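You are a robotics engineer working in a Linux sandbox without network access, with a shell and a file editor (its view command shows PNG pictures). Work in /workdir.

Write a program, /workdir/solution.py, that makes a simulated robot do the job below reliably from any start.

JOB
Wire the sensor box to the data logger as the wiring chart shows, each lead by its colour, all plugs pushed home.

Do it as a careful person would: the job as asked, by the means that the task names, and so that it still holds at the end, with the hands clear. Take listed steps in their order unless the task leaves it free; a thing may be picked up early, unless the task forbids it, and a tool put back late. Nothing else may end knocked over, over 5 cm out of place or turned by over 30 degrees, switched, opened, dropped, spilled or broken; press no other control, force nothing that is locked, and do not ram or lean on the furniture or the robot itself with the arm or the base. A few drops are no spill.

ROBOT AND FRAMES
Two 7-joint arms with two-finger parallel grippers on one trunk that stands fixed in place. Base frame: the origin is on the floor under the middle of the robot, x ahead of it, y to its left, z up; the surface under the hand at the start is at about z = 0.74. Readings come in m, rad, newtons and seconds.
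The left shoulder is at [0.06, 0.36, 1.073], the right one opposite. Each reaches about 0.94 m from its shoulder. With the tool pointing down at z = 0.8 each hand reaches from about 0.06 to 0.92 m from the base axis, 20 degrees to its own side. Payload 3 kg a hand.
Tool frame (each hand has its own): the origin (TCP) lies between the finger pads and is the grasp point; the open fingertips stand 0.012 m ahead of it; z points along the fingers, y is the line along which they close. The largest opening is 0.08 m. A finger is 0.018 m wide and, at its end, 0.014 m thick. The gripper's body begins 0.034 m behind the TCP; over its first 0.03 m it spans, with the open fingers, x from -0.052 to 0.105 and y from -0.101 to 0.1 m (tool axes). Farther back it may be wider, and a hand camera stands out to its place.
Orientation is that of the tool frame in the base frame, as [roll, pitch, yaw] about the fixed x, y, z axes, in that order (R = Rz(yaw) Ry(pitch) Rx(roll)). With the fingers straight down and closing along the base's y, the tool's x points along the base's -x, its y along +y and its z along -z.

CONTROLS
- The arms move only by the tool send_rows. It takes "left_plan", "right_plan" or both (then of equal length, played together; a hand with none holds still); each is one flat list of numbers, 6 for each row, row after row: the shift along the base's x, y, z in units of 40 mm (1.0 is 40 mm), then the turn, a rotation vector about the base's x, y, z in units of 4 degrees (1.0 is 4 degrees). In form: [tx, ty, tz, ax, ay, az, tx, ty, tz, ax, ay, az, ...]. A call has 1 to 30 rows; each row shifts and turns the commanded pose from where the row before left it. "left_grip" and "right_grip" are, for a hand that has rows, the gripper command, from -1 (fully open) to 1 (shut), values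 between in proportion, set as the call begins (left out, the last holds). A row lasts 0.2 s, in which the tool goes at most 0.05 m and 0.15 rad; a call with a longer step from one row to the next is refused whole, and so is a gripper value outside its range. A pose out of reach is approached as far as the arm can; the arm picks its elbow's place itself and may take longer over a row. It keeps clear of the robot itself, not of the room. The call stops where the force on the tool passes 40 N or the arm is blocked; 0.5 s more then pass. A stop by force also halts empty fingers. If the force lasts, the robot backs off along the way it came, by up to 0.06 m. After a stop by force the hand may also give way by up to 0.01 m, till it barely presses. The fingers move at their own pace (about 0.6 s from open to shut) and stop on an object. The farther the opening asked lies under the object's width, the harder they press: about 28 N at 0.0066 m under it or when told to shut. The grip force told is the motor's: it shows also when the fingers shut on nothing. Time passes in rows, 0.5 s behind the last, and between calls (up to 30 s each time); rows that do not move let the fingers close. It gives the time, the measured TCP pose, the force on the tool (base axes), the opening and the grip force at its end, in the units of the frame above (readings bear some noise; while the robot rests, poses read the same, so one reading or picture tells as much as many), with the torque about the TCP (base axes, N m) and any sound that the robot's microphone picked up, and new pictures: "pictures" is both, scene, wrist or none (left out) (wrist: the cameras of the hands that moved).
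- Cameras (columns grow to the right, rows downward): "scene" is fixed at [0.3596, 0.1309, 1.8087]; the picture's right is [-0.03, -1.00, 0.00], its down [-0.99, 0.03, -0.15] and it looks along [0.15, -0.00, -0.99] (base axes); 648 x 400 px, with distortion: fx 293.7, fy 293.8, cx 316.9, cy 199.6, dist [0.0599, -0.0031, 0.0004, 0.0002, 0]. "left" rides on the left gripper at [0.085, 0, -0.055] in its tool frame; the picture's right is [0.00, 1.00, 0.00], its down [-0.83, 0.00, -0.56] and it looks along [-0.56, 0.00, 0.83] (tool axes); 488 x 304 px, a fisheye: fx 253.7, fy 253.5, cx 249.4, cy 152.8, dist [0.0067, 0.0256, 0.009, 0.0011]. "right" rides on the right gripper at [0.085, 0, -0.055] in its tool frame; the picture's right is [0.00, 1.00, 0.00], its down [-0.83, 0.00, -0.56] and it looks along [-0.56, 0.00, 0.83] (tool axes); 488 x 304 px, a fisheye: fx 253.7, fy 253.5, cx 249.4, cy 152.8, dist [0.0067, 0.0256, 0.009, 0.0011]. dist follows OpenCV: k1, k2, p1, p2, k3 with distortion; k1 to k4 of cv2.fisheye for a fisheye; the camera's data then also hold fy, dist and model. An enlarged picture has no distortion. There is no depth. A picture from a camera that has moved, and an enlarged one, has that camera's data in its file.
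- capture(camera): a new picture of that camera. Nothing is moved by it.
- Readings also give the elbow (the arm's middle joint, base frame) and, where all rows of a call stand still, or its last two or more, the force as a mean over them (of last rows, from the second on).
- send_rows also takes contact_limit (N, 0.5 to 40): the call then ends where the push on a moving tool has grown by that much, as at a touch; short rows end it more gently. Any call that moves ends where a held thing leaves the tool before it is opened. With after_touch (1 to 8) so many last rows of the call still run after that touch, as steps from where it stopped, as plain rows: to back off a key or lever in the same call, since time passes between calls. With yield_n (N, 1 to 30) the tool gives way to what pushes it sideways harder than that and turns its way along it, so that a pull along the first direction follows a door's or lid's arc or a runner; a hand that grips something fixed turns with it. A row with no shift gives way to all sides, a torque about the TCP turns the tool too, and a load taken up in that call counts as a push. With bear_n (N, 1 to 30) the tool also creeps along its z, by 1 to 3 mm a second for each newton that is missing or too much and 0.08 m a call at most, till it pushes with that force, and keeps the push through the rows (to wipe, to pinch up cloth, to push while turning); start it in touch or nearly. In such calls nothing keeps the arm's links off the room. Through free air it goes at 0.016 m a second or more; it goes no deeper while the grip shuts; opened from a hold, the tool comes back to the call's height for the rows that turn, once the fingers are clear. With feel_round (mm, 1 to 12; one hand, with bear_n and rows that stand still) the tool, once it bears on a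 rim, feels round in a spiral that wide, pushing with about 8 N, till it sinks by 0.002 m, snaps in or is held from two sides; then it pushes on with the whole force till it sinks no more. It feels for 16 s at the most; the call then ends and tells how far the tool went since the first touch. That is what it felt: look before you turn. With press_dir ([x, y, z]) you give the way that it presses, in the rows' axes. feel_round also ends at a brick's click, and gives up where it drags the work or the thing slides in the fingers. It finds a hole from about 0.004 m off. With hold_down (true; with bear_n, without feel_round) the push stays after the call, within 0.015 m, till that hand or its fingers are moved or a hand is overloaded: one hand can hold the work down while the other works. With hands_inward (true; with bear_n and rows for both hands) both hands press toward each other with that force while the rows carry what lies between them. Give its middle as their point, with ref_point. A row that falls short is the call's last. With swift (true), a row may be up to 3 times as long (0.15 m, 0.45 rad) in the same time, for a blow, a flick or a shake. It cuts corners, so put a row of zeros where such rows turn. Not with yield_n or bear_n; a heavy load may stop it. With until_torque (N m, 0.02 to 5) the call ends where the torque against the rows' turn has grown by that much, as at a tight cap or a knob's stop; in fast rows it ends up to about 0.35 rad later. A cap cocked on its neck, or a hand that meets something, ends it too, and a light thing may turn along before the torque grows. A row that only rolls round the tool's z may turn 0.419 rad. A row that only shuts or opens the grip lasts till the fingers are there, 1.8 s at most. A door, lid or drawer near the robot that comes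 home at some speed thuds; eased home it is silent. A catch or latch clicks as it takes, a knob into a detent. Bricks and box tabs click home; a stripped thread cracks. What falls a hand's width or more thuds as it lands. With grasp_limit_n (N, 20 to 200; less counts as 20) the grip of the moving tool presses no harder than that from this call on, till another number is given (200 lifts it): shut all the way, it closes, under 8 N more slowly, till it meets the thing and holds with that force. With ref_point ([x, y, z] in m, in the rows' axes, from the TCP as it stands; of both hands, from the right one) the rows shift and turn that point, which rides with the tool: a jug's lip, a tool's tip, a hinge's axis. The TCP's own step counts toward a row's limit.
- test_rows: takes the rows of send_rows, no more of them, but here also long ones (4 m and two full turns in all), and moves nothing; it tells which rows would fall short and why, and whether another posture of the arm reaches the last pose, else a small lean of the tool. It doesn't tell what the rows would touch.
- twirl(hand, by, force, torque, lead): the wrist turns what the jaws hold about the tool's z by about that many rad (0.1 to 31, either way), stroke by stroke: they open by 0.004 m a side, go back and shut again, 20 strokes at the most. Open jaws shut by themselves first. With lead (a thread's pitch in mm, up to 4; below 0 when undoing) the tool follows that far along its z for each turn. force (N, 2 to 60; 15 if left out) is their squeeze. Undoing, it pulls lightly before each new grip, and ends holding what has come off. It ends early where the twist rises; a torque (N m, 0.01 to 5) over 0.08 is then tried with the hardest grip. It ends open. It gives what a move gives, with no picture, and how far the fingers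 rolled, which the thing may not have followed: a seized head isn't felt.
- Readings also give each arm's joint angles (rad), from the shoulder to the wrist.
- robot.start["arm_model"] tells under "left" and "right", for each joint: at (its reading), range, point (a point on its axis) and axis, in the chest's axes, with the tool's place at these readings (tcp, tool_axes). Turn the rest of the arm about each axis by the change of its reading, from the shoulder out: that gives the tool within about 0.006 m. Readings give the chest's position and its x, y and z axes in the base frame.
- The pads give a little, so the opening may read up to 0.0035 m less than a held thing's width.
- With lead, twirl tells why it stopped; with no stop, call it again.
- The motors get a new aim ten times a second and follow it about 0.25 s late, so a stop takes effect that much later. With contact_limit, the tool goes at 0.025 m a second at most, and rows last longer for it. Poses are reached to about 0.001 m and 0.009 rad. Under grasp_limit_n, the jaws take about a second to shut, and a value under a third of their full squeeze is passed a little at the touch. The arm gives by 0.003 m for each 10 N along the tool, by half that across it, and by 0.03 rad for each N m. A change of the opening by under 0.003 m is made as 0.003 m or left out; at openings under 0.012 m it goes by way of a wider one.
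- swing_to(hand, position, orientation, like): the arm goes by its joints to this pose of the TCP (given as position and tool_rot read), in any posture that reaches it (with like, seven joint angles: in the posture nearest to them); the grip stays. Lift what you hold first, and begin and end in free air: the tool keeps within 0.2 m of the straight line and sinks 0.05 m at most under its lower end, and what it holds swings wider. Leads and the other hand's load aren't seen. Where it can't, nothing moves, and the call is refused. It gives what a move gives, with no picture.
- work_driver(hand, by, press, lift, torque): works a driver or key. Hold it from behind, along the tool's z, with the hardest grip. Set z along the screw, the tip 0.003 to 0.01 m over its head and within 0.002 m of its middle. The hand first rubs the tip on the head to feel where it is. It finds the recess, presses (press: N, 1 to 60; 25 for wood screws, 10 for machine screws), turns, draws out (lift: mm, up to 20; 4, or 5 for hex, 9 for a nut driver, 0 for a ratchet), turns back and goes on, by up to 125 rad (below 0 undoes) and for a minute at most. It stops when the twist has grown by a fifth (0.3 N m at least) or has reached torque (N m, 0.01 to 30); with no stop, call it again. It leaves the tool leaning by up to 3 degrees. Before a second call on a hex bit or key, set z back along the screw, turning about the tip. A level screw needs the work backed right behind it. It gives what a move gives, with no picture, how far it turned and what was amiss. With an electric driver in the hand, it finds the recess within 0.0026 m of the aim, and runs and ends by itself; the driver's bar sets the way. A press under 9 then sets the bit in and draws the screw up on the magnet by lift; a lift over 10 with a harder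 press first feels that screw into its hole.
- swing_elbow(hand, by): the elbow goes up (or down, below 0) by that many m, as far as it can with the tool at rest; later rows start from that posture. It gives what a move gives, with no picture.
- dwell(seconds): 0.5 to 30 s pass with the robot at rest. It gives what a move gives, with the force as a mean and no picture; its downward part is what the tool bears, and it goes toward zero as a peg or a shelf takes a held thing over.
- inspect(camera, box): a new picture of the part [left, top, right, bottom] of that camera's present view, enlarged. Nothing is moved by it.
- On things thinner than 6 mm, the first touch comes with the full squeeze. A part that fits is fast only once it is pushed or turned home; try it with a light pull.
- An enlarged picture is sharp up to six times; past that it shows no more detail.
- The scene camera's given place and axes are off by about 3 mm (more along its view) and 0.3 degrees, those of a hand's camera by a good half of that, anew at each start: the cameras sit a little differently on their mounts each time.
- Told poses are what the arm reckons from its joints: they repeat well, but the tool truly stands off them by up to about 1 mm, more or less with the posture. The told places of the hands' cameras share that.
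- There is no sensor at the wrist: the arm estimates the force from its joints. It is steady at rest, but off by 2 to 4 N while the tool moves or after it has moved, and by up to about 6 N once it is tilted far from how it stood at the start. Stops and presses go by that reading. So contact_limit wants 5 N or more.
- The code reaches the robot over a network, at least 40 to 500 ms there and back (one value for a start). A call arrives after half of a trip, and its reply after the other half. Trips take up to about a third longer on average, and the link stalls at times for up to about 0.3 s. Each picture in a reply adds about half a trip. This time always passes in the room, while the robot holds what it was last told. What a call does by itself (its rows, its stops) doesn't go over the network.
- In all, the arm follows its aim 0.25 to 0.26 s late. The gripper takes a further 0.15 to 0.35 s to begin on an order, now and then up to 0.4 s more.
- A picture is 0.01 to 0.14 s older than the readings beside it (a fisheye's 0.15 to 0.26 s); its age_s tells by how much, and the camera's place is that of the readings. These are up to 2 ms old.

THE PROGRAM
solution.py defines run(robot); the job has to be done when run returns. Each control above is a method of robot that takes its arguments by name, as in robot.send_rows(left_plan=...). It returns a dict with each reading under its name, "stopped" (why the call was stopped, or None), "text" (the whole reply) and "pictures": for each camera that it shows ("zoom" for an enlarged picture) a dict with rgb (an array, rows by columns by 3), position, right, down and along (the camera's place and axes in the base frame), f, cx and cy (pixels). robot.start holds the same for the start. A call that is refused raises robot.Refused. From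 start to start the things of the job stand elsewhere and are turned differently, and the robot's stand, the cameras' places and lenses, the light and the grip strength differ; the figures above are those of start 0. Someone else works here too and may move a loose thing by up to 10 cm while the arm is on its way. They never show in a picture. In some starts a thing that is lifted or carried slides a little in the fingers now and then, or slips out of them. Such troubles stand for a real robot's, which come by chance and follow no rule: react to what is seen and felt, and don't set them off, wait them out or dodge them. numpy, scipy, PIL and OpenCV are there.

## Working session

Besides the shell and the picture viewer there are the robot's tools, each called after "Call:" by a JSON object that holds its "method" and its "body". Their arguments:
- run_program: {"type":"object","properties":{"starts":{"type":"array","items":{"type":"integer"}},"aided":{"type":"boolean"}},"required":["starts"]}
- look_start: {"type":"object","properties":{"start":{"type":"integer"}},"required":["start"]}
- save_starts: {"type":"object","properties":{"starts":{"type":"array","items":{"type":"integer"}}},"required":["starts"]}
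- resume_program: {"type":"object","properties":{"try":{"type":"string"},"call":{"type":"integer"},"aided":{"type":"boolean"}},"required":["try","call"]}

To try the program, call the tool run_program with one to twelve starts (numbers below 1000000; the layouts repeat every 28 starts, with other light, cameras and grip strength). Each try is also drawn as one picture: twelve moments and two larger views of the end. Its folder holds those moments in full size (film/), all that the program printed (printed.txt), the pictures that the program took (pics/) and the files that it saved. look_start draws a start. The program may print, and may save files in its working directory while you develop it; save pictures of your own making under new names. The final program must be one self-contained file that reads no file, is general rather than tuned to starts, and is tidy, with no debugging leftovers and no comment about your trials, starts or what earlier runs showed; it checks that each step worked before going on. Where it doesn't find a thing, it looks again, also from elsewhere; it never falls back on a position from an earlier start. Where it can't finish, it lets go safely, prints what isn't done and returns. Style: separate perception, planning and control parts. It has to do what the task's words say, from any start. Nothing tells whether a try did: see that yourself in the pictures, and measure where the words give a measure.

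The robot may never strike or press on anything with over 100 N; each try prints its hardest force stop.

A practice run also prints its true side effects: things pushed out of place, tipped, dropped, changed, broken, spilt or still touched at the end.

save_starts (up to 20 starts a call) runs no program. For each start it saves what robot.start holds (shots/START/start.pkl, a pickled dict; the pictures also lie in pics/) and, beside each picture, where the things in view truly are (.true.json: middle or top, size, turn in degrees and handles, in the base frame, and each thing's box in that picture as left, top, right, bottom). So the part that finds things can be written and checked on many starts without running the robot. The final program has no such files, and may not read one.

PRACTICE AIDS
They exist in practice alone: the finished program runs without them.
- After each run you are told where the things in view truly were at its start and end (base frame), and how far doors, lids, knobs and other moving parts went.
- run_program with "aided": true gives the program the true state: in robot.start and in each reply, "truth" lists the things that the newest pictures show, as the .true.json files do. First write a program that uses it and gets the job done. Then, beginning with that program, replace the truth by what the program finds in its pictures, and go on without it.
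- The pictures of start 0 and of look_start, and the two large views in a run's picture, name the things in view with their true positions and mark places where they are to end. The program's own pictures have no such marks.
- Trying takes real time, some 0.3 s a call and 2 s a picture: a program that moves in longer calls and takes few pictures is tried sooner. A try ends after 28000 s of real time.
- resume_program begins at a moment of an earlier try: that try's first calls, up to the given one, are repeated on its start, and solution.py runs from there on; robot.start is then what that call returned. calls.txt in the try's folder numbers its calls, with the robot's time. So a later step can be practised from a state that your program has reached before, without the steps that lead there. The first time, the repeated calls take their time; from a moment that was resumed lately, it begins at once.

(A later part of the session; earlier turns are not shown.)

Call:
{"method": "run_program", "body": {"starts": [5014,5015,5021,5023,5024,5026,5027,5030,5032,5035,5036,5039]}}

```text
start 5014: the program ran to its end; ended at 810 s after 500 calls; force stops 0; side effects: none; picture: runs/031_start5014/film.png
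truly, at the start (base frame, m): red lead middle [0.563, -0.027, 0.743]; red plug middle [0.567, 0.232, 0.747], turned -94.0 degrees; red plug middle [0.559, -0.285, 0.747], turned -87.0 degrees; yellow lead middle [0.443, -0.078, 0.743]; yellow plug middle [0.45, 0.18, 0.747], turned -93.0 degrees; yellow plug middle [0.437, -0.337, 0.747], turned -87.0 degrees; white lead middle [0.527, -0.054, 0.743]; white plug middle [0.527, 0.205, 0.747], turned -71.0 degrees; white plug middle [0.527, -0.312, 0.747], turned -87.0 degrees; green lead middle [0.618, -0.05, 0.743]; green plug middle [0.617, 0.208, 0.747], turned -76.0 degrees; green plug middle [0.619, -0.309, 0.747], turned -82.0 degrees; blue lead middle [0.488, -0.038, 0.743]; blue plug middle [0.495, 0.22, 0.747], turned -85.0 degrees; blue plug middle [0.48, -0.297, 0.747], turned -86.0 degrees; long roller middle [0.449, -0.427, 0.758], turned -90.0 degrees
truly, at the end (base frame, m): red lead middle [0.582, -0.014, 0.756]; red plug middle [0.681, 0.162, 0.78], turned -29.0 degrees; red plug middle [0.682, -0.196, 0.78], turned -75.0 degrees; yellow lead middle [0.552, 0.013, 0.758]; yellow plug middle [0.681, 0.119, 0.78], turned 19.0 degrees; yellow plug middle [0.681, -0.11, 0.78], turned -69.0 degrees; white lead middle [0.581, -0.098, 0.758]; white plug middle [0.681, 0.076, 0.78], turned -65.0 degrees; white plug middle [0.682, -0.282, 0.78], turned -125.0 degrees; green lead middle [0.565, -0.042, 0.756]; green plug middle [0.681, 0.033, 0.78], turned 53.0 degrees; green plug middle [0.681, -0.153, 0.78], turned -105.0 degrees; blue lead middle [0.552, -0.118, 0.76]; blue plug middle [0.681, -0.01, 0.78], turned -30.0 degrees; blue plug middle [0.682, -0.239, 0.78], turned -98.0 degrees; long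 roller middle [0.449, -0.547, 0.758], turned -90.0 degrees
Trying the blue lead again: the pin did not go into the socket.

start 5015: the program ran to its end; ended at 861 s after 501 calls; force stops 0; side effects: none; picture: runs/031_start5015/film.png
truly, at the start (base frame, m): red lead middle [0.614, 0.107, 0.743]; red plug middle [0.571, 0.353, 0.747], turned -82.0 degrees; red plug middle [0.667, -0.137, 0.747], turned -139.0 degrees; yellow lead middle [0.42, 0.1, 0.743]; yellow plug middle [0.412, 0.359, 0.747], turned -90.0 degrees; yellow plug middle [0.428, -0.158, 0.747], turned -84.0 degrees; white lead middle [0.528, 0.09, 0.743]; white plug middle [0.523, 0.348, 0.747], turned -69.0 degrees; white plug middle [0.533, -0.169, 0.747], turned -86.0 degrees; green lead middle [0.644, 0.081, 0.743]; green plug middle [0.66, 0.338, 0.747], turned -87.0 degrees; green plug middle [0.617, -0.172, 0.747], turned -107.0 degrees; blue lead middle [0.462, 0.112, 0.743]; blue plug middle [0.46, 0.371, 0.747], turned -82.0 degrees; blue plug middle [0.465, -0.146, 0.747], turned -84.0 degrees; long roller middle [0.569, -0.277, 0.758], turned -90.0 degrees
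truly, at the end (base frame, m): red lead middle [0.583, 0.138, 0.757]; red plug middle [0.681, 0.312, 0.78], turned 173.0 degrees; red plug middle [0.681, -0.046, 0.78], turned -137.0 degrees; yellow lead middle [0.551, 0.159, 0.759]; yellow plug middle [0.681, 0.269, 0.78], turned -169.0 degrees; yellow plug middle [0.681, 0.04, 0.78], turned -127.0 degrees; white lead middle [0.582, 0.048, 0.758]; white plug middle [0.681, 0.226, 0.78], turned -169.0 degrees; white plug middle [0.681, -0.132, 0.78], turned -147.0 degrees; green lead middle [0.613, 0.132, 0.754]; green plug middle [0.681, 0.183, 0.78], turned 40.0 degrees; green plug middle [0.681, -0.003, 0.78], turned -136.0 degrees; blue lead middle [0.552, 0.033, 0.757]; blue plug middle [0.681, 0.14, 0.78], turned 75.0 degrees; blue plug middle [0.681, -0.089, 0.78], turned -167.0 degrees; dropping funnel middle [0.53, 0.469, 0.808], turned -180.0 degrees

start 5021: the program ran to its end; ended at 874 s after 536 calls; force stops 0; side effects: none; picture: runs/031_start5021/film.png
truly, at the start (base frame, m): red lead middle [0.467, -0.022, 0.743]; red plug middle [0.476, 0.237, 0.747], turned -95.0 degrees; red plug middle [0.459, -0.28, 0.747], turned -88.0 degrees; yellow lead middle [0.329, -0.022, 0.743]; yellow plug middle [0.335, 0.236, 0.747], turned -93.0 degrees; yellow plug middle [0.324, -0.281, 0.747], turned -87.0 degrees; white lead middle [0.429, 0.015, 0.743]; white plug middle [0.431, 0.273, 0.747], turned -71.0 degrees; white plug middle [0.427, -0.244, 0.747], turned -87.0 degrees; green lead middle [0.515, -0.048, 0.743]; green plug middle [0.529, 0.21, 0.747], turned -80.0 degrees; green plug middle [0.5, -0.307, 0.747], turned -86.0 degrees; blue lead middle [0.392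, 0.003, 0.743]; blue plug middle [0.399, 0.262, 0.747], turned -85.0 degrees; blue plug middle [0.384, -0.255, 0.747], turned -86.0 degrees; coil condenser middle [0.55, 0.372, 0.819], turned 180.0 degrees
truly, at the end (base frame, m): red lead middle [0.481, 0.032, 0.76]; red plug middle [0.581, 0.212, 0.78], turned 31.0 degrees; red plug middle [0.581, -0.146, 0.78], turned 154.0 degrees; yellow lead middle [0.452, 0.059, 0.759]; yellow plug middle [0.581, 0.169, 0.78], turned -161.0 degrees; yellow plug middle [0.581, -0.06, 0.78], turned 138.0 degrees; white lead middle [0.481, -0.048, 0.758]; white plug middle [0.581, 0.126, 0.78], turned -101.0 degrees; white plug middle [0.581, -0.232, 0.78], turned -106.0 degrees; green lead middle [0.465, 0.003, 0.755]; green plug middle [0.581, 0.083, 0.78], turned -4.0 degrees; green plug middle [0.581, -0.103, 0.78], turned -144.0 degrees; blue lead middle [0.452, -0.065, 0.757]; blue plug middle [0.581, 0.04, 0.78], turned -46.0 degrees; blue plug middle [0.581, -0.189, 0.78], turned -63.0 degrees; dropping funnel middle [0.43, 0.369, 0.808], turned 180.0 degrees

start 5023: the program ran to its end; ended at 772 s after 492 calls; force stops 0; side effects: none; picture: runs/031_start5023/film.png
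truly, at the start (base frame, m): red lead middle [0.524, -0.004, 0.743]; red plug middle [0.529, 0.254, 0.747], turned -94.0 degrees; red plug middle [0.518, -0.262, 0.747], turned -87.0 degrees; yellow lead middle [0.367, 0.004, 0.743]; yellow plug middle [0.362, 0.262, 0.747], turned -90.0 degrees; yellow plug middle [0.373, -0.255, 0.747], turned -85.0 degrees; white lead middle [0.479, 0.027, 0.743]; white plug middle [0.474, 0.285, 0.747], turned -69.0 degrees; white plug middle [0.484, -0.232, 0.747], turned -86.0 degrees; green lead middle [0.61, -0.076, 0.743]; green plug middle [0.589, 0.181, 0.747], turned -72.0 degrees; green plug middle [0.631, -0.334, 0.747], turned -78.0 degrees; blue lead middle [0.426, -0.026, 0.743]; blue plug middle [0.428, 0.233, 0.747], turned -83.0 degrees; blue plug middle [0.423, -0.284, 0.747], turned -85.0 degrees; dropping funnel middle [0.48, 0.369, 0.808], turned 180.0 degrees
truly, at the end (base frame, m): red lead middle [0.533, 0.034, 0.756]; red plug middle [0.631, 0.212, 0.78], turned 153.0 degrees; red plug middle [0.631, -0.146, 0.78], turned 136.0 degrees; yellow lead middle [0.501, 0.058, 0.76]; yellow plug middle [0.631, 0.169, 0.78], turned -178.0 degrees; yellow plug middle [0.631, -0.06, 0.78], turned -135.0 degrees; white lead middle [0.533, -0.049, 0.757]; white plug middle [0.631, 0.126, 0.78], turned -67.0 degrees; white plug middle [0.631, -0.232, 0.78], turned -18.0 degrees; green lead middle [0.498, 0.0, 0.756]; green plug middle [0.631, 0.083, 0.78], turned -28.0 degrees; green plug middle [0.631, -0.103, 0.78], turned -144.0 degrees; blue lead middle [0.502, -0.064, 0.759]; blue plug middle [0.631, 0.04, 0.78], turned 50.0 degrees; blue plug middle [0.631, -0.189, 0.78], turned -41.0 degrees; dropping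 funnel middle [0.48, 0.369, 0.808], turned 180.0 degrees

start 5024: the program ran to its end; ended at 855 s after 543 calls; force stops 0; side effects: none; picture: runs/031_start5024/film.png
truly, at the start (base frame, m): red lead middle [0.569, 0.083, 0.743]; red plug middle [0.612, 0.338, 0.747], turned 174.0 degrees; red plug middle [0.522, -0.17, 0.747], turned -55.0 degrees; yellow lead middle [0.378, 0.081, 0.743]; yellow plug middle [0.39, 0.339, 0.747], turned -94.0 degrees; yellow plug middle [0.367, -0.178, 0.747], turned -89.0 degrees; white lead middle [0.474, 0.068, 0.743]; white plug middle [0.474, 0.327, 0.747], turned -70.0 degrees; white plug middle [0.474, -0.19, 0.747], turned -87.0 degrees; green lead middle [0.564, 0.136, 0.743]; green plug middle [0.545, 0.385, 0.747], turned -80.0 degrees; green plug middle [0.582, -0.114, 0.747], turned -86.0 degrees; blue lead middle [0.424, 0.106, 0.743]; blue plug middle [0.424, 0.365, 0.747], turned -83.0 degrees; blue plug middle [0.425, -0.152, 0.747], turned -84.0 degrees; thrust ring middle [0.58, -0.285, 0.744], turned -90.0 degrees
truly, at the end (base frame, m): red lead middle [0.532, 0.136, 0.756]; red plug middle [0.631, 0.312, 0.78], turned -72.0 degrees; red plug middle [0.631, -0.046, 0.78], turned -5.0 degrees; yellow lead middle [0.501, 0.16, 0.759]; yellow plug middle [0.631, 0.269, 0.78], turned 173.0 degrees; yellow plug middle [0.631, 0.04, 0.78], turned 169.0 degrees; white lead middle [0.53, 0.052, 0.759]; white plug middle [0.631, 0.226, 0.78], turned 173.0 degrees; white plug middle [0.631, -0.132, 0.78], turned 130.0 degrees; green lead middle [0.514, 0.107, 0.757]; green plug middle [0.631, 0.183, 0.78], turned 43.0 degrees; green plug middle [0.631, -0.003, 0.78],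 turned -131.0 degrees; blue lead middle [0.502, 0.033, 0.757]; blue plug middle [0.631, 0.14, 0.78], turned -161.0 degrees; blue plug middle [0.631, -0.089, 0.78], turned 157.0 degrees; dropping funnel middle [0.48, 0.469, 0.808], turned -180.0 degrees

start 5026: the program ran to its end; ended at 720 s after 492 calls; force stops 0; side effects: none; picture: runs/031_start5026/film.png
truly, at the start (base frame, m): red lead middle [0.523, 0.028, 0.743]; red plug middle [0.515, 0.286, 0.747], turned -91.0 degrees; red plug middle [0.53, -0.231, 0.747], turned -84.0 degrees; yellow lead middle [0.396, 0.038, 0.743]; yellow plug middle [0.401, 0.296, 0.747], turned -93.0 degrees; yellow plug middle [0.391, -0.221, 0.747], turned -87.0 degrees; white lead middle [0.478, -0.011, 0.743]; white plug middle [0.463, 0.247, 0.747], turned -67.0 degrees; white plug middle [0.494, -0.269, 0.747], turned -83.0 degrees; green lead middle [0.572, -0.003, 0.743]; green plug middle [0.575, 0.255, 0.747], turned -77.0 degrees; green plug middle [0.57, -0.262, 0.747], turned -83.0 degrees; blue lead middle [0.432, -0.004, 0.743]; blue plug middle [0.432, 0.255, 0.747], turned -83.0 degrees; blue plug middle [0.432, -0.262, 0.747], turned -85.0 degrees; coil condenser middle [0.6, 0.373, 0.819], turned -180.0 degrees
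truly, at the end (base frame, m): red lead middle [0.532, 0.034, 0.756]; red plug middle [0.631, 0.212, 0.78], turned -144.0 degrees; red plug middle [0.631, -0.146, 0.78], turned -164.0 degrees; yellow lead middle [0.501, 0.059, 0.759]; yellow plug middle [0.631, 0.169, 0.78], turned -170.0 degrees; yellow plug middle [0.631, -0.06, 0.78], turned 116.0 degrees; white lead middle [0.531, -0.048, 0.759]; white plug middle [0.631, 0.126, 0.78], turned -169.0 degrees; white plug middle [0.631, -0.232, 0.78], turned 142.0 degrees; green lead middle [0.515, 0.009, 0.757]; green plug middle [0.631, 0.083, 0.78], turned 13.0 degrees; green plug middle [0.631, -0.103, 0.78], turned -176.0 degrees; blue lead middle [0.502, -0.065, 0.758]; blue plug middle [0.631, 0.04, 0.78], turned 41.0 degrees; blue plug middle [0.631, -0.189, 0.78], turned 44.0 degrees; dropping funnel middle [0.48, 0.369, 0.808], turned -180.0 degrees

start 5027: the program ran to its end; ended at 872 s after 524 calls; force stops 0; side effects: none; picture: runs/031_start5027/film.png
truly, at the start (base frame, m): red lead middle [0.506, -0.104, 0.743]; red plug middle [0.504, 0.154, 0.747], turned -93.0 degrees; red plug middle [0.507, -0.363, 0.747], turned -86.0 degrees; yellow lead middle [0.278, -0.044, 0.743]; yellow plug middle [0.284, 0.215, 0.747], turned -93.0 degrees; yellow plug middle [0.272, -0.302, 0.747], turned -87.0 degrees; white lead middle [0.37, -0.041, 0.743]; white plug middle [0.367, 0.217, 0.747], turned -69.0 degrees; white plug middle [0.373, -0.3, 0.747], turned -86.0 degrees; green lead middle [0.46, -0.02, 0.743]; green plug middle [0.435, 0.237, 0.747], turned -71.0 degrees; green plug middle [0.485, -0.277, 0.747], turned -77.0 degrees; blue lead middle [0.319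, -0.056, 0.743]; blue plug middle [0.331, 0.203, 0.747], turned -86.0 degrees; blue plug middle [0.307, -0.314, 0.747], turned -87.0 degrees; thrust ring middle [0.48, -0.435, 0.744], turned -90.0 degrees
truly, at the end (base frame, m): red lead middle [0.432, -0.014, 0.756]; red plug middle [0.531, 0.162, 0.78], turned -75.0 degrees; red plug middle [0.531, -0.196, 0.78], turned -37.0 degrees; yellow lead middle [0.402, 0.013, 0.76]; yellow plug middle [0.531, 0.119, 0.78], turned 56.0 degrees; yellow plug middle [0.531, -0.11, 0.78], turned 11.0 degrees; white lead middle [0.433, -0.098, 0.757]; white plug middle [0.531, 0.076, 0.78], turned -59.0 degrees; white plug middle [0.531, -0.282, 0.78], turned 16.0 degrees; green lead middle [0.399, -0.047, 0.756]; green plug middle [0.531, 0.033, 0.78], turned 47.0 degrees; green plug middle [0.531, -0.153, 0.78], turned -132.0 degrees; blue lead middle [0.401, -0.119, 0.758]; blue plug middle [0.531, -0.01, 0.78], turned -166.0 degrees; blue plug middle [0.531, -0.239, 0.78], turned -145.0 degrees; glass kettle middle [0.503, 0.575, 0.81], turned -90.0 degrees

start 5030: the program ran to its end; ended at 828 s after 475 calls; force stops 0; side effects: none; picture: runs/031_start5030/film.png
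truly, at the start (base frame, m): red lead middle [0.466, 0.122, 0.743]; red plug middle [0.465, 0.38, 0.747], turned -93.0 degrees; red plug middle [0.467, -0.137, 0.747], turned -86.0 degrees; yellow lead middle [0.32, 0.08, 0.743]; yellow plug middle [0.328, 0.339, 0.747], turned -93.0 degrees; yellow plug middle [0.312, -0.178, 0.747], turned -88.0 degrees; white lead middle [0.423, 0.102, 0.743]; white plug middle [0.426, 0.36, 0.747], turned -71.0 degrees; white plug middle [0.421, -0.157, 0.747], turned -87.0 degrees; green lead middle [0.56, 0.035, 0.743]; green plug middle [0.54, 0.292, 0.747], turned -72.0 degrees; green plug middle [0.579, -0.223, 0.747], turned -78.0 degrees; blue lead middle [0.379, 0.092, 0.743]; blue plug middle [0.367, 0.35, 0.747], turned -80.0 degrees; blue plug middle [0.39, -0.167, 0.747], turned -82.0 degrees; thrust ring middle [0.58, -0.321, 0.744], turned -90.0 degrees
truly, at the end (base frame, m): red lead middle [0.482, 0.134, 0.757]; red plug middle [0.581, 0.312, 0.78], turned 171.0 degrees; red plug middle [0.581, -0.046, 0.78], turned -121.0 degrees; yellow lead middle [0.451, 0.159, 0.76]; yellow plug middle [0.581, 0.269, 0.78], turned 169.0 degrees; yellow plug middle [0.581, 0.04, 0.78], turned -100.0 degrees; white lead middle [0.483, 0.051, 0.757]; white plug middle [0.581, 0.226, 0.78], turned 59.0 degrees; white plug middle [0.581, -0.132, 0.78], turned -11.0 degrees; green lead middle [0.448, 0.099, 0.756]; green plug middle [0.581, 0.183, 0.78], turned 4.0 degrees; green plug middle [0.581, -0.003, 0.78], turned 136.0 degrees; blue lead middle [0.451, 0.031, 0.758]; blue plug middle [0.581, 0.14, 0.78], turned 87.0 degrees; blue plug middle [0.581, -0.089, 0.78], turned 139.0 degrees; dropping funnel middle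 [0.43, 0.469, 0.808], turned -180.0 degrees

start 5032: the program ran to its end; ended at 1010 s after 612 calls; force stops 0; side effects: none; picture: runs/031_start5032/film.png
truly, at the start (base frame, m): red lead middle [0.594, 0.119, 0.743]; red plug middle [0.6, 0.375, 0.747], turned -84.0 degrees; red plug middle [0.529, -0.127, 0.747], turned -154.0 degrees; yellow lead middle [0.387, 0.084, 0.743]; yellow plug middle [0.375, 0.342, 0.747], turned -89.0 degrees; yellow plug middle [0.4, -0.174, 0.747], turned -83.0 degrees; white lead middle [0.467, 0.078, 0.743]; white plug middle [0.463, 0.336, 0.747], turned -69.0 degrees; white plug middle [0.472, -0.18, 0.747], turned -86.0 degrees; green lead middle [0.557, 0.136, 0.743]; green plug middle [0.536, 0.388, 0.747], turned -80.0 degrees; green plug middle [0.569, -0.116, 0.747], turned -78.0 degrees; blue lead middle [0.432, 0.112, 0.743]; blue plug middle [0.427, 0.37, 0.747], turned -82.0 degrees; blue plug middle [0.436, -0.147, 0.747], turned -83.0 degrees; dropping funnel middle [0.48, 0.469, 0.808], turned 180.0 degrees
truly, at the end (base frame, m): red lead middle [0.532, 0.132, 0.756]; red plug middle [0.631, 0.312, 0.78], turned 152.0 degrees; red plug middle [0.631, -0.046, 0.78], turned -104.0 degrees; yellow lead middle [0.501, 0.159, 0.759]; yellow plug middle [0.631, 0.269, 0.78], turned 166.0 degrees; yellow plug middle [0.631, 0.04, 0.78], turned -129.0 degrees; white lead middle [0.531, 0.052, 0.759]; white plug middle [0.631, 0.226, 0.78], turned 105.0 degrees; white plug middle [0.631, -0.132, 0.78], turned -131.0 degrees; green lead middle [0.515, 0.105, 0.757]; green plug middle [0.631, 0.183, 0.78], turned 34.0 degrees; green plug middle [0.631, -0.003, 0.78], turned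 150.0 degrees; blue lead middle [0.502, 0.033, 0.757]; blue plug middle [0.631, 0.14, 0.78], turned -179.0 degrees; blue plug middle [0.631, -0.089, 0.78], turned -147.0 degrees; dropping funnel middle [0.48, 0.469, 0.808], turned 180.0 degrees
Trying the yellow lead again: the left hand fell short.
Trying the yellow lead again: the left hand fell short.

start 5035: the program ran to its end; ended at 799 s after 494 calls; force stops 0; side effects: none; picture: runs/031_start5035/film.png
truly, at the start (base frame, m): red lead middle [0.574, 0.103, 0.743]; red plug middle [0.579, 0.361, 0.747], turned -94.0 degrees; red plug middle [0.569, -0.156, 0.747], turned -87.0 degrees; yellow lead middle [0.42, 0.16, 0.743]; yellow plug middle [0.422, 0.419, 0.747], turned -92.0 degrees; yellow plug middle [0.418, -0.098, 0.747], turned -86.0 degrees; white lead middle [0.521, 0.138, 0.743]; white plug middle [0.513, 0.396, 0.747], turned -68.0 degrees; white plug middle [0.529, -0.121, 0.747], turned -85.0 degrees; green lead middle [0.65, 0.112, 0.743]; green plug middle [0.655, 0.371, 0.747], turned -78.0 degrees; green plug middle [0.646, -0.146, 0.747], turned -84.0 degrees; blue lead middle [0.472, 0.162, 0.743]; blue plug middle [0.474, 0.42, 0.747], turned -83.0 degrees; blue plug middle [0.47, -0.097, 0.747], turned -85.0 degrees; dropping funnel middle [0.53, 0.519, 0.808], turned 180.0 degrees
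truly, at the end (base frame, m): red lead middle [0.582, 0.183, 0.759]; red plug middle [0.681, 0.362, 0.78], turned -70.0 degrees; red plug middle [0.681, 0.004, 0.78], turned 153.0 degrees; yellow lead middle [0.551, 0.209, 0.759]; yellow plug middle [0.681, 0.319, 0.78], turned -129.0 degrees; yellow plug middle [0.681, 0.09, 0.78], turned -101.0 degrees; white lead middle [0.58, 0.101, 0.761]; white plug middle [0.681, 0.276, 0.78], turned -71.0 degrees; white plug middle [0.681, -0.082, 0.78], turned -104.0 degrees; green lead middle [0.566, 0.139, 0.757]; green plug middle [0.681, 0.233, 0.78], turned -90.0 degrees; green plug middle [0.681, 0.047, 0.78], turned -90.0 degrees; blue lead middle [0.551, 0.082, 0.758]; blue plug middle [0.681, 0.19, 0.78], turned -104.0 degrees; blue plug middle [0.681, -0.039, 0.78], turned -142.0 degrees; dropping funnel middle [0.53, 0.519, 0.808], turned 180.0 degrees

start 5036: the program ran to its end; ended at 866 s after 499 calls; force stops 0; side effects: none; picture: runs/031_start5036/film.png
truly, at the start (base frame, m): red lead middle [0.568, -0.035, 0.743]; red plug middle [0.56, 0.223, 0.747], turned -91.0 degrees; red plug middle [0.576, -0.294, 0.747], turned -84.0 degrees; yellow lead middle [0.433, 0.041, 0.743]; yellow plug middle [0.431, 0.3, 0.747], turned -91.0 degrees; yellow plug middle [0.434, -0.217, 0.747], turned -86.0 degrees; white lead middle [0.527, -0.004, 0.743]; white plug middle [0.527, 0.255, 0.747], turned -71.0 degrees; white plug middle [0.527, -0.262, 0.747], turned -87.0 degrees; green lead middle [0.635, -0.043, 0.743]; green plug middle [0.65, 0.215, 0.747], turned -80.0 degrees; green plug middle [0.62, -0.301, 0.747], turned -86.0 degrees; blue lead middle [0.47, -0.049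, 0.743]; blue plug middle [0.474, 0.209, 0.747], turned -84.0 degrees; blue plug middle [0.466, -0.308, 0.747], turned -85.0 degrees; coil condenser middle [0.65, 0.373, 0.819], turned -180.0 degrees
truly, at the end (base frame, m): red lead middle [0.583, 0.033, 0.757]; red plug middle [0.681, 0.212, 0.78], turned -134.0 degrees; red plug middle [0.681, -0.146, 0.78], turned -106.0 degrees; yellow lead middle [0.551, 0.059, 0.76]; yellow plug middle [0.681, 0.169, 0.78], turned -177.0 degrees; yellow plug middle [0.681, -0.06, 0.78], turned -104.0 degrees; white lead middle [0.583, -0.049, 0.756]; white plug middle [0.681, 0.126, 0.78], turned 59.0 degrees; white plug middle [0.682, -0.232, 0.78], turned -73.0 degrees; green lead middle [0.548, -0.001, 0.757]; green plug middle [0.68, 0.083, 0.78], turned 65.0 degrees; green plug middle [0.681, -0.103, 0.78], turned 102.0 degrees; blue lead middle [0.552, -0.065, 0.758]; blue plug middle [0.681, 0.04, 0.78], turned -6.0 degrees; blue plug middle [0.682, -0.189, 0.78], turned -26.0 degrees; long roller middle [0.449, -0.497, 0.758], turned -90.0 degrees

start 5039: the program ran to its end; ended at 903 s after 513 calls; force stops 0; side effects: none; picture: runs/031_start5039/film.png
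truly, at the start (base frame, m): red lead middle [0.633, -0.044, 0.743]; red plug middle [0.58, 0.206, 0.747], turned -84.0 degrees; red plug middle [0.667, -0.293, 0.747], turned -86.0 degrees; yellow lead middle [0.419, 0.029, 0.743]; yellow plug middle [0.417, 0.288, 0.747], turned -91.0 degrees; yellow plug middle [0.42, -0.229, 0.747], turned -86.0 degrees; white lead middle [0.544, -0.033, 0.743]; white plug middle [0.519, 0.225, 0.747], turned -65.0 degrees; white plug middle [0.569, -0.29, 0.747], turned -81.0 degrees; green lead middle [0.66, -0.025, 0.743]; green plug middle [0.626, 0.221, 0.747], turned -75.0 degrees; green plug middle [0.622, -0.279, 0.747], turned 168.0 degrees; blue lead middle [0.467, -0.05, 0.743]; blue plug middle [0.46, 0.208, 0.747], turned -81.0 degrees; blue plug middle [0.474, -0.309, 0.747], turned -83.0 degrees; coil condenser middle [0.65, 0.373, 0.819], turned -180.0 degrees
truly, at the end (base frame, m): red lead middle [0.594, 0.037, 0.755]; red plug middle [0.681, 0.212, 0.78], turned 176.0 degrees; red plug middle [0.681, -0.146, 0.78], turned -103.0 degrees; yellow lead middle [0.551, 0.058, 0.76]; yellow plug middle [0.681, 0.169, 0.78], turned 56.0 degrees; yellow plug middle [0.681, -0.06, 0.78], turned -134.0 degrees; white lead middle [0.58, -0.049, 0.763]; white plug middle [0.681, 0.126, 0.78], turned -69.0 degrees; white plug middle [0.681, -0.232, 0.78], turned 47.0 degrees; green lead middle [0.549, 0.002, 0.755]; green plug middle [0.681, 0.083, 0.78], turned 69.0 degrees; green plug middle [0.681, -0.103, 0.78], turned 122.0 degrees; blue lead middle [0.552, -0.064, 0.759]; blue plug middle [0.681, 0.04, 0.78], turned 64.0 degrees; blue plug middle [0.682, -0.189, 0.78], turned -163.0 degrees; long roller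 middle [0.449, -0.497, 0.758], turned -90.0 degrees
```

```bash
cd /workdir && md5sum solution.py && wc -l solution.py && ls runs | tail -14 && ls runs/031_start5039 && for d in runs/031_start*; do echo "== $d"; tail -n 14 $d/printed.txt; done
```

```text
3f1c274bed910de7e3630bad0dc85fda  solution.py
1372 solution.py
030_start28
030_start33
031_start5014
031_start5015
031_start5021
031_start5023
031_start5024
031_start5026
031_start5027
031_start5030
031_start5032
031_start5035
031_start5036
031_start5039
calls.txt
film
film.png
pics
printed.txt
solution.py
== runs/031_start5014
Trying the blue lead again: the pin did not go into the socket.
== runs/031_start5015
== runs/031_start5021
== runs/031_start5023
== runs/031_start5024
== runs/031_start5026
== runs/031_start5027
== runs/031_start5030
== runs/031_start5032
Trying the yellow lead again: the left hand fell short.
Trying the yellow lead again: the left hand fell short.
== runs/031_start5035
== runs/031_start5036
== runs/031_start5039
```

View /workdir/runs/031_start5039/film.png

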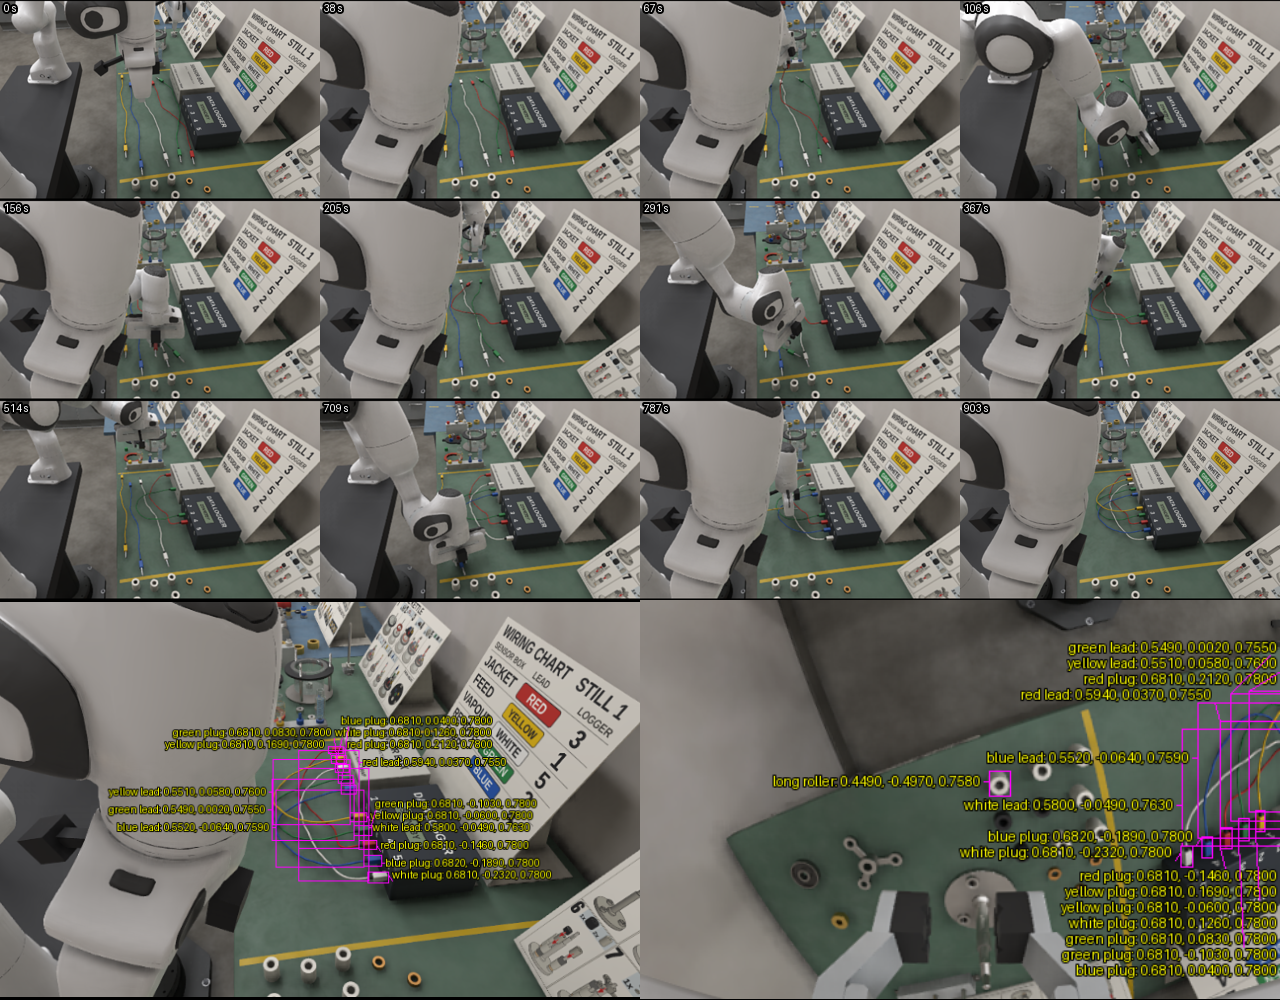

